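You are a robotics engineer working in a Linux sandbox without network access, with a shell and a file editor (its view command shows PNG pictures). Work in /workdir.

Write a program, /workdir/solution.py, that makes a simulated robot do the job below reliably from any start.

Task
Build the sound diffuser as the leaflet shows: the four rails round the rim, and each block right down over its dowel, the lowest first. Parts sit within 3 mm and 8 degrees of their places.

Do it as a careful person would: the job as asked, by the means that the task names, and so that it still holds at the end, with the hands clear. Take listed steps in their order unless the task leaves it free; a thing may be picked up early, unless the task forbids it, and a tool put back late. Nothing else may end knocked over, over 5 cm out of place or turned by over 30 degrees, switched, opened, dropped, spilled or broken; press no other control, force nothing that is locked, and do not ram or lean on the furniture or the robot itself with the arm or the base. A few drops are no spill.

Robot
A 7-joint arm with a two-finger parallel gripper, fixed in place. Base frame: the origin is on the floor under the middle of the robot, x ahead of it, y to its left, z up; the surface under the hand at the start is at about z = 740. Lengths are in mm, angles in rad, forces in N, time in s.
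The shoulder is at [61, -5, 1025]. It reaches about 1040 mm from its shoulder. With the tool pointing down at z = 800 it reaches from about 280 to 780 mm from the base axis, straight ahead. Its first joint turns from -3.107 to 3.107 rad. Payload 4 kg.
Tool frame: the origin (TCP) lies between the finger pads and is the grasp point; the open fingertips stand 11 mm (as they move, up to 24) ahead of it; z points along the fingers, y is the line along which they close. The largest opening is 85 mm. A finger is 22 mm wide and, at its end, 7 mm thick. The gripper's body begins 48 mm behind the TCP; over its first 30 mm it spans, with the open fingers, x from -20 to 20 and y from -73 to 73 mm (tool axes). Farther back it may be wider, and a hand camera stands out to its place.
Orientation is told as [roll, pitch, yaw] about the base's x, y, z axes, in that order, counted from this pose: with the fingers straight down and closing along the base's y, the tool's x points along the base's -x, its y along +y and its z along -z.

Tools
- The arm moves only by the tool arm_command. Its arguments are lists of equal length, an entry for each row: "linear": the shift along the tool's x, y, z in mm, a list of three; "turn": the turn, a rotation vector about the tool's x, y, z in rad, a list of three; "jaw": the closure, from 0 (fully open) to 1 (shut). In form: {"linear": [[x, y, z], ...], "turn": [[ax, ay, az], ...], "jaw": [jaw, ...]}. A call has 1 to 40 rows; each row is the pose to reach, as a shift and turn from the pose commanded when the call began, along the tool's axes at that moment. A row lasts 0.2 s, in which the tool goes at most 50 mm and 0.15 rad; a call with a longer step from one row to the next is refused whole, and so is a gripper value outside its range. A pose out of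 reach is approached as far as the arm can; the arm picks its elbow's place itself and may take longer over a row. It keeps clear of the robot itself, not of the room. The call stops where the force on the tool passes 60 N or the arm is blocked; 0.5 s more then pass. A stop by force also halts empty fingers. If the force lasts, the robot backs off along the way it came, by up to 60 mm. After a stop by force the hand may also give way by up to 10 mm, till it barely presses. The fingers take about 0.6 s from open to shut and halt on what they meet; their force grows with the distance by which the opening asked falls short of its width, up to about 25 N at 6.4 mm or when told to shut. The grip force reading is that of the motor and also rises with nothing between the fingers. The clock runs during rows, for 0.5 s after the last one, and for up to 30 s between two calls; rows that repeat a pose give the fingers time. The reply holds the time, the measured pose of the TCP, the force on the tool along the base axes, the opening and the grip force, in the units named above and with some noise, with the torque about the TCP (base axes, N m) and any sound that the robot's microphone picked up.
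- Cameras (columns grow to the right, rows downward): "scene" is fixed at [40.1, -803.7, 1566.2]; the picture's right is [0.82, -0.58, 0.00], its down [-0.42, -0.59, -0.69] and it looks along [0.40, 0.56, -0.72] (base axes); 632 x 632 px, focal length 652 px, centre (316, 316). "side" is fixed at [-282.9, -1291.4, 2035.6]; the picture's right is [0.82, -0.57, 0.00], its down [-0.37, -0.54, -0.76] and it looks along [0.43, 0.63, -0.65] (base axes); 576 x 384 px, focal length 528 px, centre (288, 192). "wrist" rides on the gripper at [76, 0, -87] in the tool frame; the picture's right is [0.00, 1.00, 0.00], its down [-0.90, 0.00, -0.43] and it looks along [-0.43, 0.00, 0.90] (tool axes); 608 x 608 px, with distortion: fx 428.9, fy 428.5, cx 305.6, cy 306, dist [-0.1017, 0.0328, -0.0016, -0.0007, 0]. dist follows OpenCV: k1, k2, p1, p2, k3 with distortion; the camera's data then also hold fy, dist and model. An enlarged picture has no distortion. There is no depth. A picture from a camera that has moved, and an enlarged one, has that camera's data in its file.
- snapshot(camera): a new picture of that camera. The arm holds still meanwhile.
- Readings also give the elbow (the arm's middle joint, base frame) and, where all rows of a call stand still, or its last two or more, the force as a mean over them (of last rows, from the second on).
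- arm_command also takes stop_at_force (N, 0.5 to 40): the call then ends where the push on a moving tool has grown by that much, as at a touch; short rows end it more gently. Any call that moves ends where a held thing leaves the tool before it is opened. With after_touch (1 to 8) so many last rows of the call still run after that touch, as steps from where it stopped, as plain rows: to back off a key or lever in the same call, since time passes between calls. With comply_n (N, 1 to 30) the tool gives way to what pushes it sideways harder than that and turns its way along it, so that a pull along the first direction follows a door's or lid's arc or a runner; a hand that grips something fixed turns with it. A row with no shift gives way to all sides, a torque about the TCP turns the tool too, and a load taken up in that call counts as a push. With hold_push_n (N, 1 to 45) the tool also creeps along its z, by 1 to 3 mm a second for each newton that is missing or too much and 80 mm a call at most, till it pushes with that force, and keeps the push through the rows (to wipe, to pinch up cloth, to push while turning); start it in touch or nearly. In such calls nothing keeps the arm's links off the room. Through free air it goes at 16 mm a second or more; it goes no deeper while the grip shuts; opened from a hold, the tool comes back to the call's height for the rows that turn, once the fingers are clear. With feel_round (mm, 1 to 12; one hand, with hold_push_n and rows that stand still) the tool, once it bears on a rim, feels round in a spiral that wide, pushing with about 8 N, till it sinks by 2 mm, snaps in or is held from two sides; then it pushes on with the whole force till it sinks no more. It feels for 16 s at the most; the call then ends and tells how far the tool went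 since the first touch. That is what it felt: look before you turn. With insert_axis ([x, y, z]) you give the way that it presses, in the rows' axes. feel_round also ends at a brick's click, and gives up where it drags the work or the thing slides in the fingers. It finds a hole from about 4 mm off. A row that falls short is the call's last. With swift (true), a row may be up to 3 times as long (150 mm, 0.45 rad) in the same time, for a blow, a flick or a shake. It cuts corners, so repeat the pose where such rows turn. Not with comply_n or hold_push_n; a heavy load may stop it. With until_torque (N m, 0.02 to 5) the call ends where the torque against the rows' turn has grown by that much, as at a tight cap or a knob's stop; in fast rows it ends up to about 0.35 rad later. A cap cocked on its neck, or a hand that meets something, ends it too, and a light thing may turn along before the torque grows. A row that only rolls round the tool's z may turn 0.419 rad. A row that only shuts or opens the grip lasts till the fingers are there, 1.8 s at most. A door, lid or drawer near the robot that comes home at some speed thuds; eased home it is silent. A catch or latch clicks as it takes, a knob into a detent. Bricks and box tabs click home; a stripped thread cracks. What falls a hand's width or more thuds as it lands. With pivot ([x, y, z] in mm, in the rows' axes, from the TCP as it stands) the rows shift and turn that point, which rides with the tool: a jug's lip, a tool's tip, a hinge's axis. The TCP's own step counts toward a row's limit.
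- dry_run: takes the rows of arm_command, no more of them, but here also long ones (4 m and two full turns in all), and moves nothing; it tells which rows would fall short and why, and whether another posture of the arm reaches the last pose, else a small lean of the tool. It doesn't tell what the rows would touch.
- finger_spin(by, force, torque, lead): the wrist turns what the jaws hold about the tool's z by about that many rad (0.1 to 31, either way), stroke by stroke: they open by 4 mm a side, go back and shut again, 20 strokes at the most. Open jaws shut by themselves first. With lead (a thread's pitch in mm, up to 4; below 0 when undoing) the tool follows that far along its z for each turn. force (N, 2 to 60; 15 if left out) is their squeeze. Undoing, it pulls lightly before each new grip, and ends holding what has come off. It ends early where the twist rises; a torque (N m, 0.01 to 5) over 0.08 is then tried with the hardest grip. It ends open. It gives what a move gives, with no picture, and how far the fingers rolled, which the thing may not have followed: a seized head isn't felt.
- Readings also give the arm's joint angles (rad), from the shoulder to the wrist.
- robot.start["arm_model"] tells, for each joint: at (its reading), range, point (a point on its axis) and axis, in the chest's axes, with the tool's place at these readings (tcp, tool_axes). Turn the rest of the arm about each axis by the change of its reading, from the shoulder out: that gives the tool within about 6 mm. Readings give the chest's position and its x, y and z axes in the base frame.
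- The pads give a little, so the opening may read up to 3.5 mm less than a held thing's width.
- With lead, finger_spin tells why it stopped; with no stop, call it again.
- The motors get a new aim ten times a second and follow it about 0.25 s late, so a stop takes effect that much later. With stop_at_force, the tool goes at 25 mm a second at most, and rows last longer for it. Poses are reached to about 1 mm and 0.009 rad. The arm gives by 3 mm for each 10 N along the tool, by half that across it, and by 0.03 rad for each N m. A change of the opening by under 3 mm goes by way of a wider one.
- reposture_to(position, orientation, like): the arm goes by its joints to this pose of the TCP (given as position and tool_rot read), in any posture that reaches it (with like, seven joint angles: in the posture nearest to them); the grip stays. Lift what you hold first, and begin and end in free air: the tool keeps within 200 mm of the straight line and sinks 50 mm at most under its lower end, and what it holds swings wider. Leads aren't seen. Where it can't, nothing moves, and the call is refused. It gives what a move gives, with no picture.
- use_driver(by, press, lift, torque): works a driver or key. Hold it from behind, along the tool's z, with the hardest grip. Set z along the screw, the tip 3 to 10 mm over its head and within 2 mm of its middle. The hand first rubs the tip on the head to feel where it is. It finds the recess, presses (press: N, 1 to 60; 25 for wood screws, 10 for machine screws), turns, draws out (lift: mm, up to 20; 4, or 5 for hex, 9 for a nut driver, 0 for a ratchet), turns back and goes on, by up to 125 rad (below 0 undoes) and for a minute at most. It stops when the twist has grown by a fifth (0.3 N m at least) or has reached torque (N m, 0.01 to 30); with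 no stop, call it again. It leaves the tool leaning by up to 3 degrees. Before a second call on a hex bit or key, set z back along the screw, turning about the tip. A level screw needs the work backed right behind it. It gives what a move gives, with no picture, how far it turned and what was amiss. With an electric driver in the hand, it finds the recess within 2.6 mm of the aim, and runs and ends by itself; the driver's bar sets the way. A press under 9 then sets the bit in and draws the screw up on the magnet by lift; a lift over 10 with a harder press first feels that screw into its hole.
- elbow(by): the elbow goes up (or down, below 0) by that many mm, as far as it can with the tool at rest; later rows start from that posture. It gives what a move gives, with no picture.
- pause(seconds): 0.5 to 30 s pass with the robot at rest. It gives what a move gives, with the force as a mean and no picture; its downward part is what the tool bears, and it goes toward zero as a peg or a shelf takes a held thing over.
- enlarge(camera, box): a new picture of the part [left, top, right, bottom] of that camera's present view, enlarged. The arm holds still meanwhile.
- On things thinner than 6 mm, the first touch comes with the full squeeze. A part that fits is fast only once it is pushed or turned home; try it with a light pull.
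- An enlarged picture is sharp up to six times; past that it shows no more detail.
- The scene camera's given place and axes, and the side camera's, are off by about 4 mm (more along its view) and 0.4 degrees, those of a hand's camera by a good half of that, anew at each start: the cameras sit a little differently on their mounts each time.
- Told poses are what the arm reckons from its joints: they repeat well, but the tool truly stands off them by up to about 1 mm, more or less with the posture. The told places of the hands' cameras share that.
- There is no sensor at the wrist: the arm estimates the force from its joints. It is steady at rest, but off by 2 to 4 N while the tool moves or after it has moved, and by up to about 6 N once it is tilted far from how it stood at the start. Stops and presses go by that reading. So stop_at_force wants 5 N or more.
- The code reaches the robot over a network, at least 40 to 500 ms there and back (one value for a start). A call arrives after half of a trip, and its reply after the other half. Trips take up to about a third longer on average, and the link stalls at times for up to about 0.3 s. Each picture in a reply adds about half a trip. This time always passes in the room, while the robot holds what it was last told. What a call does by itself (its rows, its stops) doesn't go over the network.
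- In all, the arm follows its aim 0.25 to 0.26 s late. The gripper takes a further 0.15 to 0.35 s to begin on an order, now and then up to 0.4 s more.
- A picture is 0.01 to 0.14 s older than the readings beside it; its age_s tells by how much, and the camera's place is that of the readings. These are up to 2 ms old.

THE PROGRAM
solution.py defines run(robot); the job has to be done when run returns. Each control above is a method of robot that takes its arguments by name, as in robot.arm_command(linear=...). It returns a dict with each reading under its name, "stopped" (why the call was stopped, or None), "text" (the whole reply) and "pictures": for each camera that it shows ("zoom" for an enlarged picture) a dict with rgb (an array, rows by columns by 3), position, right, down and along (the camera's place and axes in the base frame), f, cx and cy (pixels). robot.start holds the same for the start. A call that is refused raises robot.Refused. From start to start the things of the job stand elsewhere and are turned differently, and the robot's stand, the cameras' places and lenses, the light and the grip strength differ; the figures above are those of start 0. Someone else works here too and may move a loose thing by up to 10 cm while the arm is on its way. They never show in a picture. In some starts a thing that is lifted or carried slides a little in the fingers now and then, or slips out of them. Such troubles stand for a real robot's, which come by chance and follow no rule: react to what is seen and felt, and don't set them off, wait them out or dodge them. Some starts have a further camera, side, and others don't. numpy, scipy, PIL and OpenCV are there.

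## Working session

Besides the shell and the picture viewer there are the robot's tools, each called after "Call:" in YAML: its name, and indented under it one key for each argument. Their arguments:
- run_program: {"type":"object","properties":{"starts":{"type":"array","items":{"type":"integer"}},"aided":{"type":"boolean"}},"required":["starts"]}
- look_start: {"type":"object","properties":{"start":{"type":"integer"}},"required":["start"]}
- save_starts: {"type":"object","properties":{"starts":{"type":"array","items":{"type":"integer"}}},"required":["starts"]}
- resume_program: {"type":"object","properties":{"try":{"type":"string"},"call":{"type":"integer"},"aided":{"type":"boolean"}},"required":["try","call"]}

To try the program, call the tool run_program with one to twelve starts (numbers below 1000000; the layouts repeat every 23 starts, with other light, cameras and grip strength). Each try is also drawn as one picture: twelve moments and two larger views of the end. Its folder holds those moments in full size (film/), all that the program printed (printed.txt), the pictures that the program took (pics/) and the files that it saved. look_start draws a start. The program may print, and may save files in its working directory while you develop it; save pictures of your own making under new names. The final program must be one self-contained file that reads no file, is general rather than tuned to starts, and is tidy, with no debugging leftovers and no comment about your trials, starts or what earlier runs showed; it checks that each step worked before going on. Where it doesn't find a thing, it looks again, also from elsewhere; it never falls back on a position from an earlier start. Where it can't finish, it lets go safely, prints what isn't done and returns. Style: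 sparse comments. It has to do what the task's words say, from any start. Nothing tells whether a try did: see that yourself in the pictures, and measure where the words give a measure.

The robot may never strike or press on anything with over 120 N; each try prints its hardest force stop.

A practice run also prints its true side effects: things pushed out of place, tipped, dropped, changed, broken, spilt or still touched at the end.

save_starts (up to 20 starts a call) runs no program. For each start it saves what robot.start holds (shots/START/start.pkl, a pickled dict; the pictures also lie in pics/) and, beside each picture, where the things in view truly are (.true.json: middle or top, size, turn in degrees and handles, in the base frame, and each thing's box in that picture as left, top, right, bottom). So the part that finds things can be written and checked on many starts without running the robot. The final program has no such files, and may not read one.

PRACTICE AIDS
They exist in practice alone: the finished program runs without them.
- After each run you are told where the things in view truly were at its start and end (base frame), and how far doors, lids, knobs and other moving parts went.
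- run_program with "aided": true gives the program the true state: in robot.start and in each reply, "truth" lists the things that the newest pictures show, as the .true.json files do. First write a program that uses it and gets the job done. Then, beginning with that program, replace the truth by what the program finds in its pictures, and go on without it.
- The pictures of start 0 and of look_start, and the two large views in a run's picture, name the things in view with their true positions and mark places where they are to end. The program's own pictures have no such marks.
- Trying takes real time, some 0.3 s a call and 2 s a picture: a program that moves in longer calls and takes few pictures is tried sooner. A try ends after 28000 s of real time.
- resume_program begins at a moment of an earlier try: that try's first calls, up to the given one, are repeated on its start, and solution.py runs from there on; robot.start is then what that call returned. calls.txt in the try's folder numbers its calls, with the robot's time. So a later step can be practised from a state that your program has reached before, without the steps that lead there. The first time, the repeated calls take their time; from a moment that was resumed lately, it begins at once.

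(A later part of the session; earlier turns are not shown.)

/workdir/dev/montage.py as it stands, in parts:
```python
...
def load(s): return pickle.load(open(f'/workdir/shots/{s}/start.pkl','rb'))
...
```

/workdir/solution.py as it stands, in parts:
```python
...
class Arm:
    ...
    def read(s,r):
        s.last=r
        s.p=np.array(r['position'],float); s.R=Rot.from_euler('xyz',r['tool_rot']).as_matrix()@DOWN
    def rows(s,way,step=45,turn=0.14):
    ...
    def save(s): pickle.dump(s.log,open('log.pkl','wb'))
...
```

View /workdir/view/m1.png

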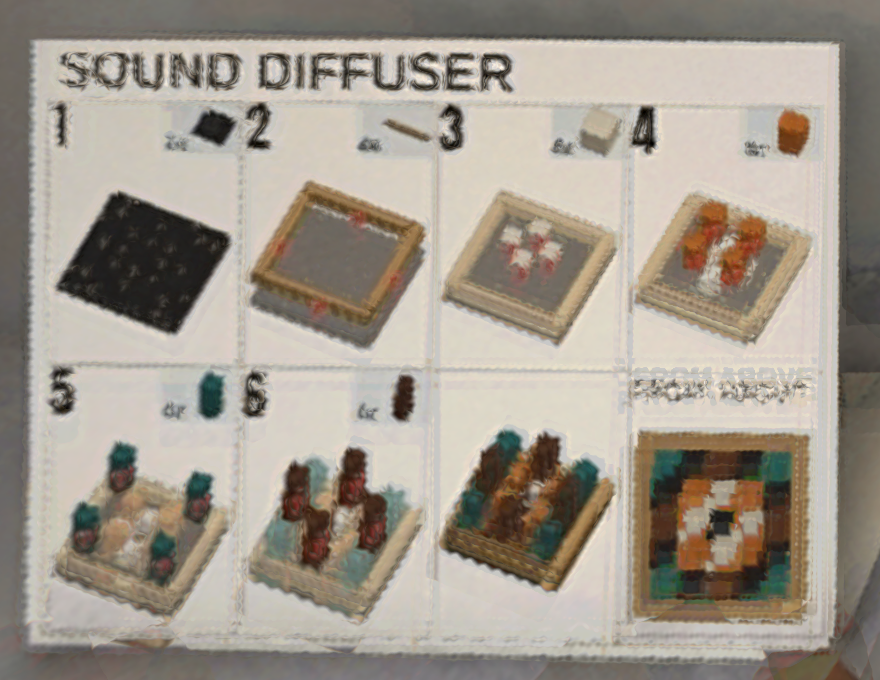

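```bash
cd /workdir
cat > dev/p1_geom.py <<'E'
"""Builds the sound diffuser: four rails, then the white, orange, teal and brown blocks.

Things are boxes whose edges are fitted to the wrist camera's pictures. Lengths are in mm.
"""
import itertools

import cv2
import numpy as np
from scipy import ndimage
from scipy.spatial.transform import Rotation

# ---------------------------------------------------------------- the kit and its leaflet

TABLE = 740.0
SIZES = {
    "rail": (194.0, 20.0, 22.0),
    "white": (34.0, 34.0, 25.0),
    "orange": (34.0, 34.0, 50.0),
    "teal": (34.0, 34.0, 75.0),
    "brown": (34.0, 34.0, 100.0),
    "board": (216.0, 216.0, 19.0),
}
STEPS = ("rail", "white", "orange", "teal", "brown")
PITCH = 35.2
# One place of each kind on the board; quarter turns of the board give the other three.
PLACES = {
    "rail": (-10.0, 98.0),
    "white": (PITCH, 0.0),
    "orange": (PITCH, PITCH),
    "teal": (2 * PITCH, 2 * PITCH),
    "brown": (2 * PITCH, 0.0),
}
RAIL_HOLES = (-60.0, 60.0)
DOWEL_RINGS = ((4.0, 0.0), (4.0, 9.5), (2.7, 12.0))  # radius and height
DOWEL_HEIGHT = DOWEL_RINGS[-1][1]
LEAFLET_SIZE = (420.0, 297.0)
LEAFLET_LEAN = np.radians(30)

# ---------------------------------------------------------------- the robot

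SHOULDER = np.array([60.0, 0.0, 1025.0])
WRIST_BACK = 309.0
ARM_SPAN = (290.0, 724.0)  # from the shoulder to the wrist
OPENING = 85.0
CAMERA = np.array([75.8, 0.0, -86.8])
DOWN = np.diag([-1.0, 1.0, -1.0])
UP = np.array([0.0, 0.0, 1.0])

# ---------------------------------------------------------------- geometry


def turn(vector):
    return Rotation.from_rotvec(vector).as_matrix()


def turn_of(matrix):
    return Rotation.from_matrix(matrix).as_rotvec()


def about_z(angle):
    return turn([0.0, 0.0, angle])


def wrap(angle, period=2 * np.pi):
    return (angle + period / 2) % period - period / 2


def norm(vector):
    return np.linalg.norm(vector, axis=-1)


def unit(vector):
    return vector / np.maximum(norm(vector), 1e-9)[..., None]


def ramp(x, low, high):
    return np.clip((x - low) / (high - low), 0, 1)


def bearing(point):
    return np.arctan2(point[1] - SHOULDER[1], point[0] - SHOULDER[0])


def radius(point):
    return norm(np.asarray(point)[..., :2] - SHOULDER[:2])


def polar(r, angle, z):
    return np.array([SHOULDER[0] + r * np.cos(angle), SHOULDER[1] + r * np.sin(angle), z])


class Pose:
    def __init__(self, p=(0.0, 0.0, 0.0), R=np.eye(3)):
        self.p = np.array(p, float)
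        self.R = np.array(R, float)

    def __matmul__(self, other):
        return Pose(self.out(other.p), self.R @ other.R)

    def out(self, points):
        return np.asarray(points) @ self.R.T + self.p

    def into(self, points):
        return (np.asarray(points) - self.p) @ self.R

    def inverse(self):
        return Pose(-self.p @ self.R, self.R.T)

    def shifted(self, by):
        return Pose(self.p + by, self.R)

    def toward(self, other, share):
        return Pose(self.p + share * (other.p - self.p), turn(share * turn_of(other.R @ self.R.T)) @ self.R)

    @property
    def yaw(self):
        return np.arctan2(self.R[1, 0], self.R[0, 0])


class Box:
    """A thing of the kit, or with no kind a mere obstacle. A part's z points away from its hole."""

    SIGNS = np.array(list(itertools.product((-1.0, 1.0), repeat=3)))

    def __init__(self, pose, size=None, kind=None):
        self.pose = pose
        self.kind = kind
        self.half = np.array(SIZES[kind] if size is None else size, float) / 2
        self.quality = 0.0

    def at(self, pose):
        return Box(pose, 2 * self.half, self.kind)

    def moved(self, motion):
        return self.at(motion @ self.pose)

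    def corners(self):
        return self.pose.out(self.SIGNS * self.half)

    @property
    def p(self):
        return self.pose.p

    @property
    def top(self):
        return self.p[2] + np.abs(self.pose.R[2]) @ self.half

    @property
    def bottom(self):
        return self.p[2] - np.abs(self.pose.R[2]) @ self.half

    @property
    def upright(self):
        return self.pose.R[2, 2] > 0.98


def spanning(x, y, z):
    limits = np.sort([x, y, z], axis=1)
    return Box(Pose(limits.mean(1)), limits[:, 1] - limits[:, 0])


def stack(boxes):
    return (np.array([b.pose.p for b in boxes]), np.array([b.pose.R for b in boxes]),
            np.array([b.half for b in boxes]))


def gaps(first, second):
    """The gap between each box of one list and each of the other, by separating axes."""
    (pa, Ra, ha), (pb, Rb, hb) = stack(first), stack(second)
    shape = (len(first), len(second), 3, 3)
    A = np.broadcast_to(Ra.transpose(0, 2, 1)[:, None], shape)
    B = np.broadcast_to(Rb.transpose(0, 2, 1)[None], shape)
    mixed = np.cross(A[:, :, :, None], B[:, :, None]).reshape(shape[:2] + (9, 3))
    axes = np.concatenate([A, B, np.where(norm(mixed)[..., None] > 1e-3, unit(mixed), UP)], axis=2)
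    apart = np.abs(np.einsum("abkx,abx->abk", axes, pb[None] - pa[:, None]))
    reach = (np.abs(axes @ Ra[:, None]) * ha[:, None, None]).sum(-1)
    reach += (np.abs(axes @ Rb[None]) * hb[None, :, None]).sum(-1)
    return (apart - reach).max(-1)


def clearance(first, second):
    return float(gaps(first, second).min()) if first and second else np.inf


def hidden(points, eye, boxes, grow=0.0):
    """Which of the points lie behind one of the boxes, seen from the eye."""
    if not boxes or not len(points):
        return np.zeros(len(points), bool)
    p, R, half = stack(boxes)
    start = np.einsum("bx,bxk->bk", eye - p, R)[:, None]
    rays = (points - eye) @ R
    rays[np.abs(rays) < 1e-9] = 1e-9
    a, b = (-(half + grow)[:, None] - start) / rays, ((half + grow)[:, None] - start) / rays
    enter, leave = np.minimum(a, b).max(-1), np.maximum(a, b).min(-1)
    return ((enter < leave) & (leave > 0) & (enter < 1 - (2 * grow + 1.5) / norm(points - eye))).any(0)


def fingertip(width):
    """How far the fingertips stand ahead of the TCP at this opening."""
    return np.sqrt(57.5 ** 2 - (width / 2 - 5.5) ** 2) - 33.0


def finger_boxes(width):
    tip, pad = fingertip(width), width / 2
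    boxes = []
    for s in (-1, 1):
        boxes.append(spanning((-11, 11), (s * pad, s * (pad + 8)), (tip - 38, tip)))
        boxes.append(spanning((-14, 14), (s * (pad + 6), s * (pad + 15)), (tip - 45, tip - 8)))
        for a, b, thick, wide in (((pad + 7.7, tip - 44.5), (13.2, -77.5), 13, 39),
                                  ((pad + 25.7, tip - 51), (62 - 0.12 * (OPENING - width), -86), 14, 26),
                                  ((pad + 7.7, tip - 44.5), (pad + 25.7, tip - 51), 13, 26)):
            a, b = np.array([0, s * a[0], a[1]]), np.array([0, s * b[0], b[1]])
            along = unit(b - a)
            axes = np.c_[[1, 0, 0], np.cross(along, [1, 0, 0]), along]
            boxes.append(Box(Pose((a + b) / 2, axes), (wide, thick, norm(b - a) + thick)))
    return boxes + [spanning((-20, 20), (-38, 38), (-100, -66))]


def hand_boxes(width):
    """The hand with its cameras and the wrist, in the tool frame."""
    return finger_boxes(width) + [
        spanning((-58, 40), (-42, 42), (-160, -76)),
        spanning((38, 104), (-18, 18), (-125, -74)),
        spanning((30, 80), (-48, 48), (-200, -125)),
        spanning((-48, 48), (-48, 48), (-350, -150)),
    ]


def placed(boxes, pose):
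    return [box.moved(pose) for box in boxes]


def hand_axes(yaw, tilt=0.0):
    """Fingers down, the camera behind them along yaw; a tilt points the fingers away from the camera."""
    return about_z(yaw) @ turn([0.0, -tilt, 0.0]) @ DOWN


def hand_yaw(pose):
    return np.arctan2(-pose.R[0, 1], pose.R[1, 1])


def place_on(board, kind, quarter):
    """Where a part belongs."""
    height = board.half[2] + SIZES[kind][2] / 2
    return Box(board.pose @ Pose(R=about_z(quarter * np.pi / 2)) @ Pose((*PLACES[kind], height)), kind=kind)


def dowel_feet(board, kind, quarter):
    part = place_on(board, kind, quarter)
    return part.pose.out([(x, 0.0, -part.half[2]) for x in (RAIL_HOLES if kind == "rail" else (0.0,))])


def leaflet_box(x, y, yaw):
    """The sheet, standing with the middle of its foot at x, y and leaning back along yaw."""
    width, height = LEAFLET_SIZE
    foot = Pose((x, y, TABLE + 2), about_z(yaw) @ turn([0.0, LEAFLET_LEAN, 0.0]))
    return Box(foot @ Pose((1.0, 0.0, height / 2)), (2.0, width, height))
E
cat > dev/p2_vision.py <<'E'


# ---------------------------------------------------------------- pictures


class View:
    """A picture with its camera. mount corrects the told place of the camera, in the camera's axes."""

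    def __init__(self, picture, mount=Pose(), blind=(), grey=None):
        self.told = Pose(picture["position"], Rotation.from_matrix(
            np.array([picture["right"], picture["down"], picture["along"]]).T).as_matrix())
        self.pose = self.told @ mount
        self.focal = np.array([picture["f"], picture.get("fy", picture["f"])])
        self.centre = np.array([picture["cx"], picture["cy"]]) - 0.5
        self.dist = np.array(picture.get("dist", np.zeros(5)), float)
        self.blind = list(blind)
        self.rgb = np.asarray(picture["rgb"])[..., :3].astype(np.float32)
        self.shape = self.rgb.shape[:2]
        self.free = self.mask_behind(self.blind, 1.0) < 0.5
        logs = np.log(cv2.GaussianBlur(self.rgb, (0, 0), 1.0) + 3)
        self.grey = self.neutral(logs) if grey is None else grey
        logs -= self.grey
        self.red, self.yellow = logs[..., 0] - logs[..., 1], logs[..., 1] - logs[..., 2]
        self.light = logs[..., 1]
        self.maps = {}

    def neutral(self, logs):
        """The table's colour, as logarithms."""
        pixels = logs[::4, ::4][self.free[::4, ::4]]
        tint = -np.diff(pixels, axis=1)
        middle = np.zeros(2)
        keep = np.ones(len(pixels), bool)
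        for limit in (0.28, 0.12):
            near = (norm(tint - middle) < limit) & (pixels[:, 1] > np.log(40))
            if near.sum() > 50:
                keep, middle = near, np.median(tint[near], axis=0)
        level = np.percentile(pixels[keep, 1], 60)
        return np.float32([level + middle[0], level, level - middle[1]])

    @property
    def eye(self):
        return self.pose.p

    def project(self, points, pose=None):
        local = (pose or self.pose).into(points)
        xy = local[..., :2] / np.maximum(local[..., 2:], 1.0)
        if self.dist.any():
            k1, k2, p1, p2, _ = self.dist
            x, y = xy[..., 0], xy[..., 1]
            r2 = np.minimum(x * x + y * y, 3.0)
            gain = 1 + k1 * r2 + k2 * r2 * r2
            xy = np.stack([x * gain + 2 * p1 * x * y + p2 * (r2 + 2 * x * x),
                           y * gain + p1 * (r2 + 2 * y * y) + 2 * p2 * x * y], axis=-1)
        return np.clip(xy * self.focal + self.centre, -2e4, 2e4)

    def rays(self, pixels):
        xy = (np.asarray(pixels, float) - self.centre) / self.focal
        xy = cv2.undistortPoints(xy.reshape(-1, 1, 2), np.eye(3), self.dist).reshape(-1, 2)
        return np.c_[xy, np.ones(len(xy))] @ self.pose.R.T

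    def on_level(self, pixels, z):
        rays = self.rays(pixels)
        return self.eye + rays * ((z - self.eye[2]) / np.minimum(rays[:, 2:], -1e-3))

    def scale(self, point):
        """Pixels to a mm."""
        return self.focal[0] / max(self.pose.into(point)[2], 30.0)

    def inside(self, pixels, margin=2.0):
        return ((pixels > margin) & (pixels < np.array(self.shape[::-1]) - 1 - margin)).all(-1)

    def sees(self, points, boxes=(), grow=0.5):
        return self.inside(self.project(points)) & ~hidden(points, self.eye, self.blind + list(boxes), grow)

    def mask_behind(self, boxes, grow, cell=4):
        rows, columns = self.shape
        if not boxes:
            return np.zeros(self.shape, np.float32)
        v, u = np.mgrid[(cell - 1) / 2:rows:cell, (cell - 1) / 2:columns:cell]
        far = self.eye + 3000 * self.rays(np.c_[u.ravel(), v.ravel()])
        mask = hidden(far, self.eye, boxes, grow).reshape(u.shape).astype(np.float32)
        return cv2.resize(mask, (columns, rows))

    def outline(self, boxes, grow):
        mask = np.zeros(self.shape, np.uint8)
        for box in boxes:
            corners = box.pose.out(Box.SIGNS * (box.half + grow))
            if self.pose.into(corners)[:, 2].min() > 15:
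                steps = np.linspace(0, 1, 5)[:, None, None, None]
                points = (corners[:, None] * steps + corners[None] * (1 - steps)).reshape(-1, 3)
                cv2.fillConvexPoly(mask, cv2.convexHull(np.int32(np.round(self.project(points)))), 1)
        return mask > 0

    def colour(self, kind):
        """How much each pixel looks like a thing of this kind, from 0 to 1."""
        if kind not in self.maps:
            red, yellow, light = self.red, self.yellow, self.light
            if kind == "teal":
                like = ramp(-red, 0.12, 0.3)
            elif kind == "orange":
                like = ramp(red, 0.27, 0.35) * ramp(yellow - 1.12 * red, -0.06, 0.06)
            elif kind == "brown":
                like = ramp(red, 0.1, 0.2) * ramp(yellow - 1.12 * red, 0.06, -0.04)
            elif kind == "rail":
                like = ramp(yellow, 0.16, 0.27) * ramp(red, 0.39, 0.31) * ramp(yellow - 1.2 * red, -0.04, 0.06)
            else:
                like = ramp(np.hypot(red, yellow), 0.26, 0.16)
                like *= ramp(light, 0.04, 0.2) if kind == "white" else ramp(light, -0.2, -0.4)
            self.maps[kind] = like.astype(np.float32)
        return self.maps[kind]


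def sample(image, pixels):
    grid = pixels.reshape(len(pixels), -1, 2).astype(np.float32)
    values = cv2.remap(image, grid, None, cv2.INTER_LINEAR, borderMode=cv2.BORDER_REPLICATE)
    return values.reshape(pixels.shape[:-1] + image.shape[2:])


# ---------------------------------------------------------------- fitting edges

CREASE, RIM, BRIGHT_RIM = 0, 1, 2


def box_marks(box, view):
    """Short pieces of the box's visible edges: middle, half span, a point inside, type and weight."""
    eye = box.pose.into(view.eye)
    scale = view.scale(box.p)
    slant = np.abs(np.abs(eye) - box.half) / norm(eye)
    rows = []
    for a, i, j in ((0, 1, 2), (1, 2, 0), (2, 0, 1)):
        for si, sj in itertools.product((-1, 1), repeat=2):
            sees_i, sees_j = si * eye[i] > box.half[i], sj * eye[j] > box.half[j]
            if not (sees_i or sees_j):
                continue
            length = 2 * box.half[a] * scale * np.sqrt(1 - (eye[a] / norm(eye)) ** 2)
            if length < 7:
                continue
            # A face seen nearly edge on brings two edges too close together to tell apart.
            thin = min(2 * box.half[j] * slant[i] * scale if sees_i else 9,
                       2 * box.half[i] * slant[j] * scale if sees_j else 9)
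            if thin < 3 and sees_i and sees_j:
                continue
            count = int(np.clip(length / 9, 1, 4 + box.half[a] / 10))
            span = 0.84 * box.half[a] / count
            for k in range(count):
                row = np.zeros(11)
                row[[a, i, j]] = (2 * k + 1 - count) * span, si * box.half[i], sj * box.half[j]
                row[3 + a] = span
                row[6 + a] = row[a]
                row[9:] = CREASE if sees_i and sees_j else RIM, 1.0 if thin >= 3 else 0.3
                rows.append(row)
    rows = np.array(rows).reshape(-1, 11)
    return np.c_[box.pose.out(rows[:, :3]), rows[:, 3:6] @ box.pose.R.T, box.pose.out(rows[:, 6:9]), rows[:, 9:]]


def dowel_marks(feet, view):
    """The same for the outlines of dowels."""
    angles = np.arange(12) * np.pi / 6
    outward = np.tile(np.c_[np.cos(angles), np.sin(angles), 0 * angles], (len(feet), 1))
    feet = np.repeat(feet, len(angles), axis=0)
    along = np.cross(UP, outward)
    sight = unit(feet - view.eye)
    across = unit(np.cross(along, sight))
    across *= np.sign((across * outward).sum(1))[:, None]
    rings = np.array([feet + r * outward + z * UP for r, z in DOWEL_RINGS])
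    points = rings[(unit(rings - view.eye) * across).sum(-1).argmax(0), np.arange(len(feet))]
    ones = np.ones(len(feet))
    return np.c_[points, 0.5 * along, points - 3 * outward, BRIGHT_RIM * ones, ones]


def find_edges(view, marks, reach, kind):
    """For each mark: its outward normal in the picture, the nearest good edge along it and its contrast."""
    points, spans, inner, types = marks[:, :3], marks[:, 3:6], marks[:, 6:9], marks[:, 9]
    line = view.project(points[:, None] + np.linspace(-1, 1, 5)[:, None] * spans[:, None])
    normal = unit((line[:, -1] - line[:, 0]) @ np.array([[0.0, 1.0], [-1.0, 0.0]]))
    normal *= np.where(((line[:, 2] - view.project(inner)) * normal).sum(1) < 0, -1, 1)[:, None]
    offsets = np.arange(-round(2 * reach) - 5, round(2 * reach) + 6) / 2
    grid = line[:, :, None] + offsets[:, None] * normal[:, None, None]
    profile = sample(view.rgb, grid).mean(1)
    slope = 2 * ndimage.gaussian_filter1d(profile, 1.3, axis=1, order=1, mode="nearest")
    steep = np.where((types == BRIGHT_RIM)[:, None], np.maximum(-slope[..., :2].mean(-1), 0),
                     norm(slope) / np.sqrt(3))
    contrast = steep / (ndimage.uniform_filter1d(profile.mean(-1), 9, axis=1) + 15)
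    merit = np.sqrt(contrast) * np.exp(-0.5 * (offsets / (0.9 * reach)) ** 2)
    if kind in ("rail", "orange", "teal", "brown"):
        like = sample(view.colour(kind), grid).mean(1)
        within, beyond = np.roll(like, 4, axis=1), np.roll(like, -4, axis=1)
        merit *= np.where((types == RIM)[:, None], 0.15 + within * (1 - 0.6 * beyond),
                          0.15 + np.minimum(within, beyond))
    merit *= (steep >= np.roll(steep, 1, axis=1)) & (steep > np.roll(steep, -1, axis=1))
    best = merit[:, 5:-5].argmax(1) + 5
    rows = np.arange(len(marks))
    before, peak, after = (steep[rows, best + k] for k in (-1, 0, 1))
    offset = offsets[best] + 0.25 * np.clip((after - before) / np.maximum(2 * peak - before - after, 1e-6), -1, 1)
    return normal, line[:, 2] + offset[:, None] * normal, contrast[rows, best] * (merit[rows, best] > 0)


class Edges:
    """The edges that a view shows near some boxes and dowels; trust is the weight of each box."""

    def __init__(self, view, boxes, feet, others, reach, trust=None):
        groups = [(box_marks(box, view), box, 1.0 if trust is None else trust[k]) for k, box in enumerate(boxes)]
        if len(feet):
            groups.append((dowel_marks(feet, view), None, 1.0))
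        found = [np.zeros((0, 10))]
        for marks, box, weight in groups:
            screens = [b for b in list(boxes) + list(others) if b is not box]
            marks = marks[view.sees(marks[:, :3] + marks[:, 3:6], screens) & view.sees(marks[:, :3] - marks[:, 3:6], screens)]
            if len(marks):
                pixels = np.clip(reach * view.scale(marks[:, :3].mean(0)), 2.0, 40.0)
                normal, edge, contrast = find_edges(view, marks, pixels, box.kind if box else None)
                found.append(np.c_[marks[:, :3], normal, edge, contrast, weight * marks[:, 10], marks[:, 9]])
        found = np.vstack(found)
        self.view = view
        self.points, self.normal, self.edge = found[:, :3], found[:, 3:5], found[:, 5:7]
        self.contrast, self.type = found[:, 7], found[:, 9]
        self.weight = found[:, 8] * ramp(self.contrast, 0.008, 0.04)

    def misfit(self, motion=Pose(), camera=None):
        return ((self.view.project(motion.out(self.points), camera) - self.edge) * self.normal).sum(1)

    def agreeing(self, tolerance=0.8):
        """Which marks have an edge within so many mm."""
        if not len(self.points):
            return np.zeros(0, bool)
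        limit = max(1.0, tolerance * self.view.scale(self.points.mean(0)))
        return (np.abs(self.misfit()) < limit) & (self.contrast > 0.012)


def solve(misfit, weight, x, sigma, softness):
    """Robust least squares from x, with a prior about zero; parameters of no sigma stay as they are."""
    sigma = np.asarray(sigma, float)
    free = np.flatnonzero(sigma)
    x = x.copy()
    error = misfit(x)
    steps = 1e-3 * np.eye(len(x)) * sigma
    jacobian = np.array([(misfit(x + steps[k]) - error) * 1e3 for k in free]).T.reshape(len(error), len(free))
    prior, z = x[free] / sigma[free], np.zeros(len(free))
    for soft in (3 * softness, 2 * softness, softness, softness, softness):
        w = 4 * weight / (1 + ((error + jacobian @ z) / soft) ** 2) ** 1.5
        normal = jacobian.T @ (w[:, None] * jacobian) + np.eye(len(free))
        z = -np.linalg.solve(normal, jacobian.T @ (w * error) + prior)
    x[free] += z * sigma[free]
    spread = np.zeros(len(x))
    spread[free] = np.sqrt(np.diag(np.linalg.inv(normal))) * sigma[free]
    return x, spread


def nudge(x):
    return Pose(x[:3], turn(x[3:6]))


def fit(views, boxes, sigma, reaches, others=(), feet=(), frame=None, trust=None):
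    """The rigid motion that lays the boxes and dowels on their edges, and how uncertain it is.

    sigma tells how far they may be off along and about the frame's axes; reaches are search widths in mm.
    """
    frame = frame or Pose(boxes[0].p)
    back = frame.inverse()
    x, spread = np.zeros(6), np.array(sigma, float)
    for reach in reaches:
        motion = frame @ nudge(x) @ back
        moved_feet = motion.out(feet) if len(feet) else ()
        found = [Edges(view, placed(boxes, motion), moved_feet, others, reach, trust) for view in views]
        undo = motion.inverse()

        def misfit(y):
            change = frame @ nudge(y) @ back @ undo
            return np.concatenate([edges.misfit(change) for edges in found])

        softness = max(0.6, 0.25 * reach * views[0].scale(frame.p))
        x, spread = solve(misfit, np.concatenate([edges.weight for edges in found]), x, sigma, softness)
    return frame @ nudge(x) @ back, spread


def face_points(box, eye):
    """Points spread over the faces that look at the eye, their share of the view, and which face upward."""
    local = box.pose.into(eye)
    points, shares, upward = [np.zeros((0, 3))], [np.zeros(0)], [np.zeros(0, bool)]
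    for a, i, j in ((0, 1, 2), (1, 2, 0), (2, 0, 1)):
        if abs(local[a]) > box.half[a]:
            u, v = np.meshgrid(*(np.linspace(2.5 - box.half[k], box.half[k] - 2.5, int(3 + box.half[k] / 8))
                                 for k in (i, j)))
            face = np.zeros((u.size, 3))
            face[:, a], face[:, i], face[:, j] = np.sign(local[a]) * box.half[a], u.ravel(), v.ravel()
            points.append(box.pose.out(face))
            shares.append(np.full(u.size, box.half[i] * box.half[j] * (abs(local[a]) - box.half[a]) / u.size))
            upward.append(np.full(u.size, np.sign(local[a]) * box.pose.R[2, a] > 0.6))
    shares = np.concatenate(shares)
    return np.vstack(points), shares / max(shares.sum(), 1e-9), np.concatenate(upward)


def judge(view, box, others=()):
    """How much of the box the view could show, and how well colour and edges agree with it there."""
    points, shares, upward = face_points(box, view.eye)
    seen = view.sees(points, others)
    if shares[seen].sum() < 0.1:
        return 0.0, 0.0
    pixels = view.project(points[seen])
    like = sample(view.colour(box.kind), pixels)
    if box.kind == "white":
        like = np.where(upward[seen], like, sample(np.hypot(view.red, view.yellow), pixels) < 0.25)
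    elif box.kind in ("orange", "brown"):
        either = sample(view.colour("orange"), pixels) + sample(view.colour("brown"), pixels)
        like = np.where(upward[seen], like, np.minimum(either, 1))
    edges = Edges(view, [box], (), others, 1.5)
    weight = np.where(edges.type == CREASE, 0.4, 1.0)
    support = weight @ edges.agreeing() / (weight.sum() + 1)
    return float(shares[seen].sum()), float(np.average(like, weights=shares[seen]) ** 2 * support)


def rate(views, box, others=()):
    """The same over several views: their summed visibility and mean agreement."""
    seen, agreement = np.array([judge(view, box, others) for view in views]).T
    return float(seen.sum()), float((seen ** 2) @ agreement / max((seen ** 2).sum(), 1e-9))


# ---------------------------------------------------------------- finding things

FLAT = (8.0, 8.0, 0.0, 0.0, 0.0, 0.15)


def narrow_parts(image, pixels):
    """What is left of an image when everything wider than so many pixels is taken away."""
    small = cv2.resize(image, None, fx=0.25, fy=0.25, interpolation=cv2.INTER_AREA)
    disc = cv2.getStructuringElement(cv2.MORPH_ELLIPSE, (int(pixels / 8) * 2 + 1,) * 2)
    wide = cv2.dilate(cv2.morphologyEx(small, cv2.MORPH_OPEN, disc), np.ones((3, 3)))
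    return image - cv2.resize(wide, image.shape[::-1])


def patches(view, kind, explained):
    """Pixels of each patch of the kind's colour that the explained boxes don't account for."""
    middle = view.on_level([view.centre * (1, 0.7)], TABLE + 30)[0]
    scale = view.scale(middle)
    mask = (view.colour(kind) > 0.5) & view.free & ~view.outline(explained, 2.5)
    if kind == "white":
        mask &= narrow_parts(view.light, 75 * scale) > 0.13
    elif kind == "rail":
        mask &= narrow_parts(view.colour(kind), 95 * scale) > 0.4
    size = max(3, int((60 if kind == "board" else 11) * scale))
    mask = mask.astype(np.uint8)
    if kind == "board":
        mask = cv2.morphologyEx(mask, cv2.MORPH_CLOSE, np.ones((size // 3,) * 2))
    mask = cv2.morphologyEx(mask, cv2.MORPH_OPEN, cv2.getStructuringElement(cv2.MORPH_ELLIPSE, (size, size)))
    count, labels = cv2.connectedComponents(mask)
    found = []
    for label in range(1, count):
        pixels = np.argwhere(labels == label)[:, ::-1]
        spot = view.on_level([pixels.mean(0)], TABLE + 25)[0]
        area = len(pixels) / view.scale(spot) ** 2
        if 170 < radius(spot) < 1080 and area > 0.25 * SIZES[kind][0] * min(SIZES[kind][1:]):
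            found.append((pixels[::max(1, len(pixels) // 400)], area))
    return found


def top_faces(view, kind, pixels, length, width, level, count):
    """The likeliest x, y and yaw of level rectangles of the kind's colour around a patch."""
    cell = 4.0 if kind == "board" else 1.6
    spots = view.on_level(pixels, level)[:, :2]
    middle, extent = cv2.minEnclosingCircle(spots.astype(np.float32))
    n = int(min(extent + 14 + 0.15 * length, 330) / cell)
    y, x = np.mgrid[-n:n + 1, -n:n + 1] * cell
    grid = view.project(np.dstack([x + middle[0], y + middle[1], np.full(x.shape, level)]))
    valid = sample(view.free.astype(np.float32), grid) * view.inside(grid)
    smooth = cv2.GaussianBlur(view.rgb, (0, 0), max(0.5, 0.5 * cell * view.scale([*middle, level])))
    logs = np.log(sample(smooth, grid) + 15)
    layers = np.dstack([logs[..., 0], logs[..., 2], sample(view.colour(kind), grid) * valid, valid]).astype(np.float32)
    a, b = round(length / 2 / cell), round(width / 2 / cell)
    period = np.pi / 2 if length == width else np.pi
    steps = int(period / min(0.13, 2.2 * cell / length * 1.3))
    best = np.zeros(x.shape, np.float32)
    yaws = np.zeros(x.shape, np.float32)
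    for yaw in np.arange(steps) * period / steps:
        spin = cv2.getRotationMatrix2D((n, n), np.degrees(yaw), 1)
        turned = cv2.warpAffine(layers, spin, x.shape)
        like, shown = (cv2.blur(turned[..., k], (2 * a - 3, 2 * b - 3), borderType=cv2.BORDER_CONSTANT) for k in (2, 3))
        fill = ramp(like / (shown + 1e-3), 0.7, 0.92) * ramp(shown, 0.5, 0.7)
        if fill.max() < 0.1:
            continue
        sure = cv2.erode(turned[..., 3], np.ones((3, 3)))[..., None] > 0.9
        sides, rough = [], 0
        for dx, dy, window, shift in ((1, 0, (1, 2 * b - 1), a), (0, 1, (2 * a - 1, 1), b)):
            slope = cv2.Sobel(turned[..., :2], -1, dx, dy, ksize=1) * sure
            strength = norm(cv2.blur(slope, window))
            strength /= strength + 0.09
            sides += [np.roll(strength, s * shift, axis=dx) for s in (-1, 1)]
            rough = rough + cv2.blur(strength, (max(1, 2 * a - 7), max(1, 2 * b - 7)))
        score = fill * (np.mean(sides, axis=0) + 0.3 * np.min(sides, axis=0) - 0.35 * rough)
        score = cv2.warpAffine(score.astype(np.float32), spin, x.shape, flags=cv2.WARP_INVERSE_MAP | cv2.INTER_LINEAR)
        yaws[score > best] = yaw
        best = np.maximum(best, score)
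    peaks = np.argwhere((best == ndimage.maximum_filter(best, 5)) & (best > 0.15))
    peaks = sorted(peaks, key=lambda k: -best[tuple(k)])[:count]
    return [(middle[0] + x[i, j], middle[1] + y[i, j], float(yaws[i, j])) for i, j in peaks]


def guesses(view, kind, explained, floor, lying=False):
    """Boxes of a kind, resting at the floor's height, for the patches that nothing explains yet."""
    size = np.array(SIZES[kind])
    rest = turn([0.0, np.pi / 2, 0.0]) if lying else np.eye(3)
    length, width, height = np.round(np.abs(rest) @ size, 6)
    boxes = []
    for pixels, area in patches(view, kind, explained):
        count = min(8, 2 + int(area / (length * width)))
        for x, y, yaw in top_faces(view, kind, pixels, length, width, floor + height, count):
            box = Box(Pose((x, y, floor + height / 2), about_z(yaw) @ rest), kind=kind)
            boxes.append(box.moved(fit([view], [box], FLAT, (4.0, 2.0))[0]))
    return boxes


def pick_out(views, boxes, known, least=0.45):
    """Those of the guessed boxes that the views bear out, the best first, and none inside another."""
    for box in boxes:
        seen, agreement = rate(views, box, known)
        box.quality = agreement * min(1.0, 0.5 + 0.5 * seen)
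    chosen = []
    for box in sorted(boxes, key=lambda b: -b.quality):
        if box.quality > 0.12 and clearance([box], known + chosen) > -3:
            chosen.append(box)
    # Tall things hide low ones, so they are settled first.
    kept = []
    for box in sorted(chosen, key=lambda b: -b.top):
        others = known + kept
        box = box.moved(fit(views, [box], FLAT, (3.0, 1.5), others)[0])
        seen, box.quality = rate(views, box, others)
        if box.quality > least and seen > 0.55 and clearance([box], others) > -3:
            kept.append(box)
    return kept


def find_leaflet(views, board):
    """The leaflet behind the board, by its white paper and its two rows of four pictures."""
    width, height = LEAFLET_SIZE
    marks = [(u + du, v + dv, -1.0) for u in (-150, -50, 50, 150) for v in (58, 188)
             for du, dv in ((0, 0), (20, 0), (-20, 0), (0, 18), (0, -18))]
    marks += [(u, v, 1.0) for u in range(-200, 201, 50) for v in (6, 143, height - 4)]
    marks += [(s * (width / 2 - 5), v, 1.0) for s in (-1, 1) for v in range(20, 290, 35)]
    marks += [(u, v, -0.5) for u in range(-200, 201, 50) for v in (-8, height + 8)]
    marks += [(s * (width / 2 + 8), v, -0.5) for s in (-1, 1) for v in range(20, 290, 35)]
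    u, v, shade = np.array(marks).T
    images = [cv2.GaussianBlur(view.light, (0, 0), 2.5 * view.scale(board.p)) for view in views]

    def score(poses):
        back = v * np.sin(LEAFLET_LEAN)
        c, s = np.cos(poses[:, 2:]), np.sin(poses[:, 2:])
        points = np.dstack([poses[:, :1] + c * back - s * u, poses[:, 1:2] + s * back + c * u,
                            TABLE + 2 + 0 * c + v * np.cos(LEAFLET_LEAN)])
        total, shown = 0.0, 0.0
        for view, image in zip(views, images):
            pixels = view.project(points)
            seen = view.inside(pixels) * sample(view.free.astype(np.float32), pixels)
            count = seen.sum(1, keepdims=True) + 1e-6
            a, b = (seen * (z - (seen * z).sum(1, keepdims=True) / count)
                    for z in (np.clip(sample(image, pixels), -0.6, 0.7), shade))
            share = (count[:, 0] / len(shade)) ** 2
            total = total + share * (a * b).sum(1) / (norm(a) * norm(b) + 0.3)
            shown = shown + share
        return total / (shown + 0.2)

    away = bearing(board.p)
    coarse = np.array([(*(board.p + about_z(yaw) @ (back, aside, 0))[:2], yaw)
                       for yaw in away + np.arange(-0.9, 0.91, 0.1)
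                       for back in range(90, 460, 16) for aside in range(-220, 221, 20)])
    steps = np.array(list(itertools.product((-1, 0, 1), repeat=3))) * (8.0, 8.0, 0.04)
    results = []
    for pose in coarse[np.argsort(-score(coarse))[:8]]:
        for size in (1, 1, 1, 0.5, 0.5, 0.25, 0.25):
            trial = pose + size * steps
            scores = score(trial)
            pose = trial[scores.argmax()]
        results.append((scores.max(), tuple(pose)))
    quality, pose = max(results)
    sheet = leaflet_box(*pose)
    sheet.quality = quality
    return sheet
E
cat > dev/lib.py <<'E'
import glob, pickle, json, time, sys
for _f in sorted(glob.glob('/workdir/dev/p[0-9]_*.py')): exec(compile(open(_f).read(),_f,'exec'))
from PIL import Image
np.set_printoptions(suppress=True,precision=2,linewidth=160)
def draw(view,boxes,col=(0,255,0),im=None,k=1):
    if im is None: im=cv2.resize(view.rgb.astype(np.uint8),None,fx=k,fy=k,interpolation=cv2.INTER_CUBIC)
    for b in boxes:
        C=b.corners()
        for i in range(8):
            for j in range(i):
                if (Box.SIGNS[i]!=Box.SIGNS[j]).sum()==1:
                    P=C[i]+np.linspace(0,1,9)[:,None]*(C[j]-C[i])
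                    P=P[view.pose.into(P)[:,2]>10]
                    if len(P)>1: cv2.polylines(im,[np.int32(((view.project(P)+.5)*k-.5)*4)],False,col,1,cv2.LINE_AA,2)
    return im
def sheet(ims,out,cols=3,size=None):
    size=size or ims[0].shape[0]
    ims=[cv2.resize(np.ascontiguousarray(i),(size,size),interpolation=cv2.INTER_AREA) for i in ims]
    while len(ims)%cols: ims.append(ims[0]*0)
    Image.fromarray(np.vstack([np.hstack(ims[i:i+cols]) for i in range(0,len(ims),cols)])).save(out)
def truth(s): return json.load(open(f'/workdir/shots/{s%23}/pics/000_scene.true.json'))['things']
def logview(l,mount=Pose()):
    return View(l[2],mount,placed(finger_boxes(l[5]),Pose(l[3],l[4])) if 'wrist' in l[1] else ())
E
cat > dev/t1.py <<'E'
exec(open('/workdir/dev/lib.py').read())
L=pickle.load(open('/workdir/runs/005_start0/log.pkl','rb'))
L2=pickle.load(open('/workdir/runs/006_start0/log.pkl','rb'))
ims=[]
for l in [x for x in L if x[1]=='scenezoom'][:1]+[x for x in L if x[1]=='scenezoom'][6:7]+[x for x in L if x[1]=='scenezoom'][3:4]:
    v=logview(l); ims.append(draw(v,placed(hand_boxes(l[5]),Pose(l[3],l[4]))))
for l in (L[0],L2[5],L2[9]):
    v=logview(l); im=v.rgb.astype(np.uint8); im[~v.free]//=np.uint8([1,1,1]); im[...,0][~v.free]+=60; ims.append(im)
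sheet(ims,'/workdir/view/m1.png',3,560)
E
python3 dev/t1.py
```

```text
(no output)
```

View /workdir/view/m1.png

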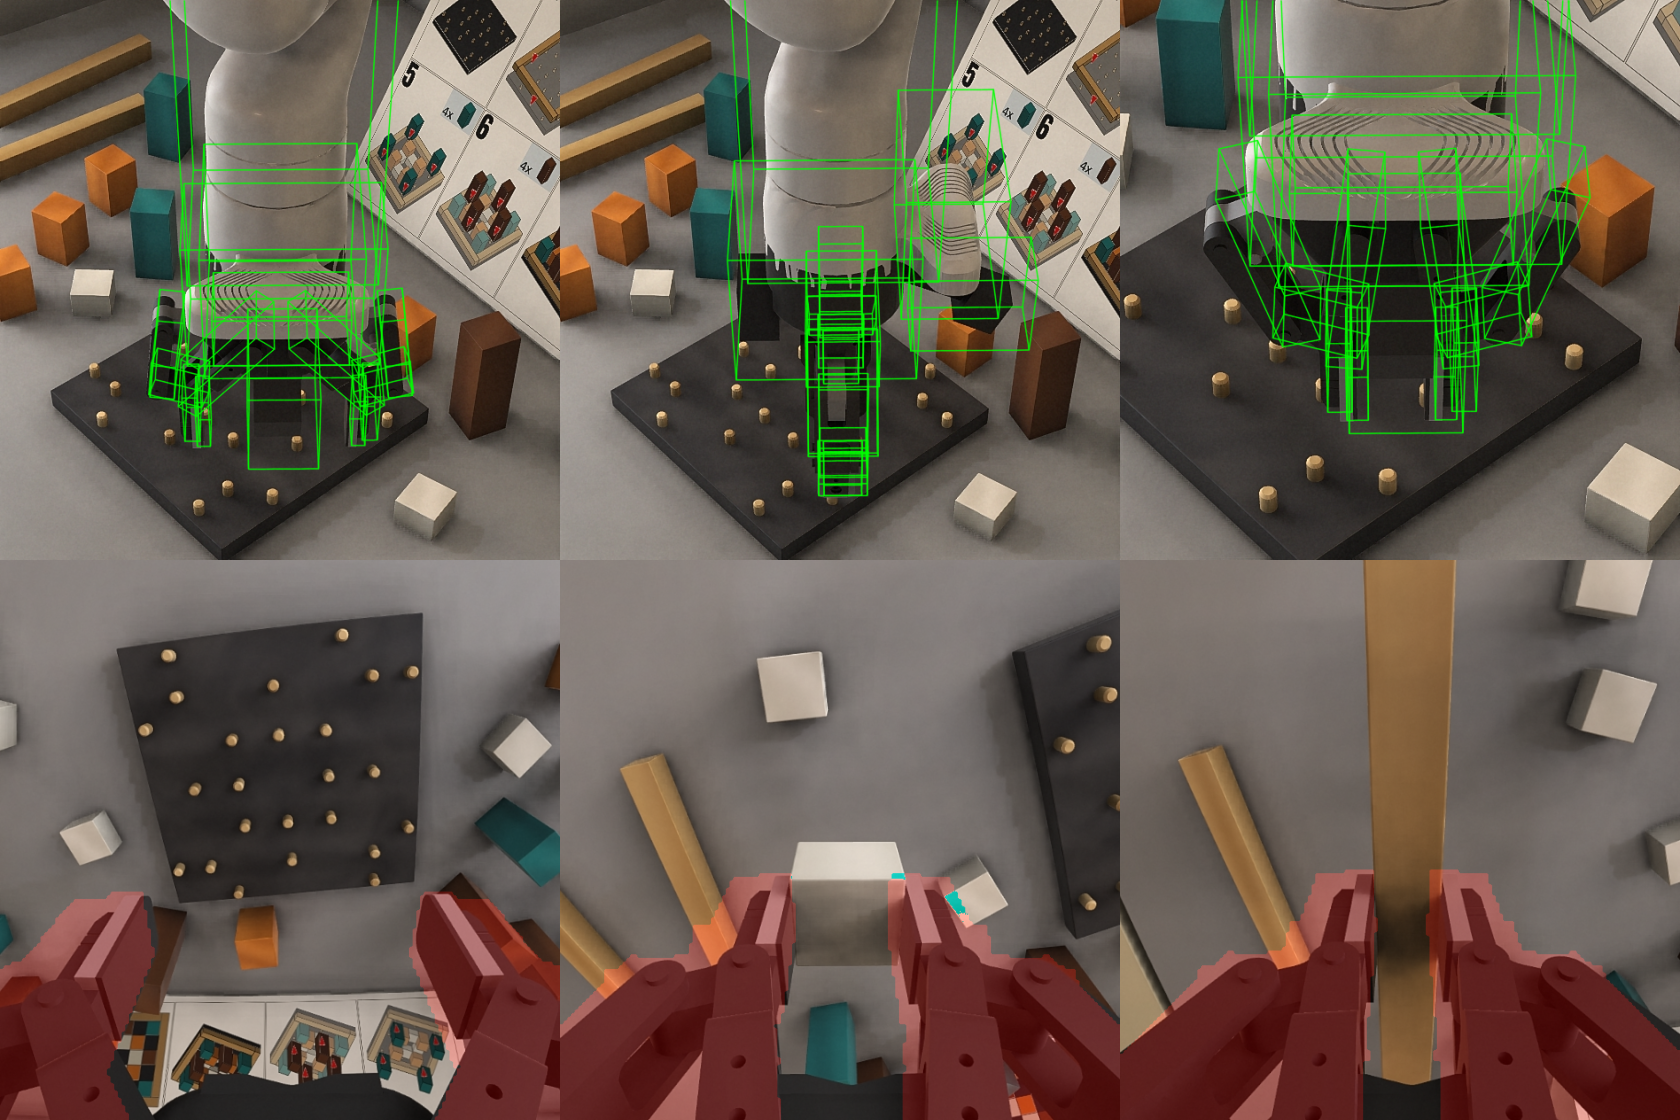

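```bash
cd /workdir; sed -i 's/spanning((-20, 20), (-38, 38), (-100, -66))/spanning((-20, 20), (-38, 38), (-100, -48))/' dev/p1_geom.py; cat >> dev/p2_vision.py <<'E'


def all_dowels(board):
    return np.vstack([dowel_feet(board, kind, quarter) for kind in STEPS for quarter in range(4)])


def calibrate(views, board, others):
    """The wrist camera's true seat on its mount and the board's pose, from several views of the board."""
    sigma = (3.0,) * 3 + (0.008,) * 3 + (8.0, 8.0, 3.0, 0.002, 0.002, 0.05) + (0.3,) * (3 * len(views))
    frame = Pose(board.p)
    x = np.zeros(len(sigma))

    def cameras(y):
        return [(view.told @ nudge(y[:6])).shifted(y[12 + 3 * k:15 + 3 * k]) for k, view in enumerate(views)]

    def motion(y):
        return frame @ nudge(y[6:12]) @ frame.inverse()

    for reach in (7.0, 5.0, 3.0, 1.5, 1.0, 1.0):
        now = board.moved(motion(x))
        for view, camera in zip(views, cameras(x)):
            view.pose = camera
        found = [Edges(view, [now], all_dowels(now) if reach < 6 else (), others, reach) for view in views]
        undo = motion(x).inverse()

        def misfit(y):
            return np.concatenate([e.misfit(motion(y) @ undo, camera) for e, camera in zip(found, cameras(y))])

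        x, _ = solve(misfit, np.concatenate([e.weight for e in found]), x, sigma, max(0.6, 0.5 * reach))
    agreement = np.concatenate([e.agreeing() for e in found])
    return nudge(x[:6]), board.moved(motion(x)), agreement.mean() if len(agreement) else 0.0
E
cat > dev/t2.py <<'E'
exec(open('/workdir/dev/lib.py').read())
from scipy.optimize import least_squares
L=pickle.load(open('/workdir/runs/005_start0/log.pkl','rb'))
for cam in ('wrist','wristzoom'):
    V=[logview(l) for l in L if l[1]==cam and l[0]=='board']
    t=time.time(); g=guesses(V[0],'board',[],TABLE); print([(b.p,np.degrees(b.pose.yaw)) for b in g],time.time()-t)
    t=time.time(); mount,board,ag=calibrate(V,g[0],[]); print(cam,mount.p,np.degrees(turn_of(mount.R)),board.p,np.degrees(turn_of(board.pose.R)),ag,time.time()-t)
    print(np.array([v.pose.p-(v.told@mount).p for v in V]).T)
# free geometry
feet=all_dowels(board)
for it in range(3):
    new=[]
    for f in feet:
        E=[Edges(v,[],f[None],[],1.2) for v in V]
        x,sp=solve(lambda y:np.concatenate([e.misfit(Pose(y)) for e in E]),np.concatenate([e.weight for e in E]),np.zeros(3),(3,3,3),0.6)
        new.append(f+x)
    feet=np.array(new)
loc=board.pose.into(feet); k=0
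for kind in STEPS:
    n=2 if kind=='rail' else 1
    a=np.array([loc[k+q*n:k+q*n+n]@about_z(q*np.pi/2) for q in range(4)]); k+=4*n
    print(kind,a.mean(0).ravel(),a.std(0).ravel())
# residual by edge group
for v in V[:4]:
    e=Edges(v,[board],all_dowels(board),[],1.5); m=e.misfit()/v.scale(board.p); z=board.pose.into(e.points)[:,2]
    print([(round(float(h),1),int((np.abs(z-h)<.1).sum()),round(float(np.median(m[np.abs(z-h)<.1])),2)) for h in np.unique(z.round(1)) if (np.abs(z-h)<.1).sum()>3])
E
python3 dev/t2.py
```

```text
[(array([ 477.89, -142.56,  749.5 ]), np.float64(6.066830936698221)), (array([ 479.98, -182.78,  749.5 ]), np.float64(4.561203242199966))] 0.149155855178833
wrist [-1.96  0.69 -4.16] [-0.15  0.01 -0.05] [ 477.   -145.88  749.54] [-0.12 -0.22  6.11] 0.8914887393974846 0.7046988010406494
[[-0.4   0.14 -0.06  0.04 -0.02 -0.01 -0.25  0.11  0.05  0.41]
 [ 0.15 -0.08  0.24 -0.32  0.01  0.13  0.01  0.01 -0.26  0.12]
 [ 0.01  0.17 -0.03 -0.01 -0.22  0.07 -0.07  0.06 -0.02  0.04]]
[(array([ 477.69, -142.46,  749.5 ]), np.float64(6.059713861887484)), (array([ 481.99, -183.01,  749.5 ]), np.float64(6.025826113795785))] 0.15259313583374023
wristzoom [-1.93  0.57 -4.36] [-0.18 -0.02  0.08] [ 477.08 -145.89  749.71] [-0.05 -0.16  6.  ] 0.9488636363636364 0.41362476348876953
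[[-0.24  0.1   0.02  0.14 -0.05  0.05 -0.1  -0.04 -0.06  0.21]
 [ 0.13  0.18  0.16 -0.3  -0.02  0.05  0.1   0.04 -0.24 -0.11]
 [-0.05  0.14  0.19  0.07 -0.14  0.13 -0.04 -0.02 -0.18 -0.09]]
rail [-70.19  98.28   9.5   50.14  98.27   9.51] [0.03 0.04 0.1  0.01 0.03 0.07]
white [35.1   0.01  9.57] [0.   0.01 0.06]
orange [35.1  35.11  9.58] [0.01 0.01 0.11]
teal [70.2  70.2   9.52] [0.01 0.02 0.11]
brown [70.21  0.01  9.54] [0.01 0.01 0.12]
[(9.5, 196, 0.04), (19.0, 133, 0.03), (21.5, 15, 0.08)]
[(9.5, 190, 0.06), (19.0, 154, 0.01)]
[(9.5, 176, -0.01), (19.0, 122, 0.01), (21.5, 18, 0.24)]
[(9.5, 181, -0.0), (19.0, 121, 0.01), (21.5, 19, 0.02)]
```

```bash
cd /workdir; sed -i 's/^PITCH = 35.2/PITCH = 35.0/' dev/p1_geom.py; python3 dev/t2.py | sed -n '2p;7p;11,15p'; cat > dev/t3.py <<'E'
exec(open('/workdir/dev/lib.py').read())
def compare(s,parts):
    out=[]
    for t in truth(s)[1:]:
        kind='rail' if 'rail' in t['name'] else t['name'].split()[0]
        c=[p for p in parts if p.kind==kind]
        if not c: out.append((99,99)); continue
        p=min(c,key=lambda p:norm(p.p[:2]-t['centre'][:2]))
        out.append((norm(p.p[:2]-t['centre'][:2]),abs(np.degrees(wrap(p.pose.yaw-np.radians(t['yaw']),np.pi/2)))))
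    return np.max(out,axis=0)
if __name__=='__main__':
  ims=[]
  for s in (7,11,12,15,36,21):
    L=pickle.load(open(f'/workdir/runs/007_start{s}/log.pkl','rb'))
    t=time.time()
    V=[logview(l) for l in L[1:]]; sc=logview(L[0])
    g=[b for v in V[:5] for b in guesses(v,'board',[],TABLE)]
    for b in g: b.quality=max(Edges(v,[],all_dowels(b),[],3).agreeing(3).sum() for v in V[:5])
    board=max(g,key=lambda b:b.quality)
    use=[v for v in V if v.sees(all_dowels(board)).sum()>3]
    mount,board,ag=calibrate(use,board,[])
    for v in V: v.pose=v.told@mount
    t1=time.time()
    leaf=find_leaflet([sc]+[v for v in V if v.sees(board.p[None]+about_z(bearing(board.p))@[250,0,50])[0]],board)
    t2=time.time()
    known=[board,leaf]
    G=[b for kind in STEPS for v in V for b in guesses(v,kind,known,TABLE)]
    t3=time.time()
    parts=pick_out(V,G,known)
    print(s,'mount',mount.p,np.degrees(turn_of(mount.R)),'board',board.p,round(ag,2),'leaf',round(leaf.quality,2),len(G),[sum(p.kind==k for p in parts) for k in STEPS],'err',compare(s,parts),'minq',np.sort([p.quality for p in parts])[:4],'t',np.diff([t,t1,t2,t3,time.time()]))
    ims.append(draw(sc,parts+known))
  sheet(ims,'/workdir/view/m1.png',3,560)
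E
python3 dev/t3.py
```

```text
wrist [-1.9   0.83 -3.87] [-0.12 -0.01  0.01] [ 477.   -145.87  749.67] [-0.08 -0.2   6.06] 0.8931811530582382 0.4687180519104004
wristzoom [-1.67  0.59 -3.83] [-0.17 -0.1   0.25] [ 477.08 -145.87  749.78] [ 0.02 -0.12  5.81] 0.9502845163222522 0.4256727695465088
rail [-70.04  98.07   9.49  50.03  98.06   9.52] [0.02 0.02 0.09 0.02 0.02 0.05]
white [35.02  0.01  9.61] [0.01 0.01 0.04]
orange [35.02 35.02  9.63] [0.01 0.01 0.08]
teal [70.04 70.04  9.55] [0.   0.01 0.05]
brown [70.05  0.01  9.58] [0.01 0.01 0.07]
7 mount [-1.86 -0.25  0.29] [ 0.14  0.14 -0.29] board [ 496.8  -193.57  749.86] 0.91 leaf 0.76 165 [4, 6, 4, 4, 4] err [1.63 0.67] minq [0.57 0.58 0.6  0.65] t [0.94 0.78 2.94 2.07]
11 mount [-0.27 -0.36  0.07] [-0.07 -0.02 -0.11] board [ 518.47 -185.14  749.8 ] 0.95 leaf 0.61 222 [4, 8, 4, 4, 4] err [2.   0.55] minq [0.46 0.52 0.55 0.61] t [1.31 0.77 3.29 2.89]
12 mount [-2.15  0.73  0.93] [ 0.17 -0.17  0.1 ] board [ 564.33 -295.    748.5 ] 0.91 leaf 0.67 205 [4, 6, 4, 4, 4] err [8.35 1.68] minq [0.46 0.5  0.54 0.57] t [1.12 0.88 3.62 2.75]
15 mount [-0.54 -0.37  0.88] [ 0.08 -0.14 -0.22] board [ 457.17 -465.62  749.08] 0.85 leaf 0.75 174 [4, 4, 3, 4, 4] err [104.12   6.03] minq [0.58 0.61 0.61 0.64] t [1.07 0.73 3.28 2.26]
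36 mount [ 0.15 -2.73  0.82] [ 0.15 -0.24 -0.29] board [ 502.07 -221.33  750.91] 0.95 leaf 0.75 246 [4, 5, 2, 4, 4] err [82.66 24.  ] minq [0.46 0.47 0.47 0.49] t [1.03 0.74 3.61 3.39]
21 mount [-1.47  1.45 -1.81] [ 0.28  0.08 -0.2 ] board [393.3  -71.53 747.3 ] 0.79 leaf 0.5 180 [4, 4, 4, 4, 4] err [3.3  1.09] minq [0.5  0.51 0.54 0.55] t [0.91 0.58 3.44 2.54]
```

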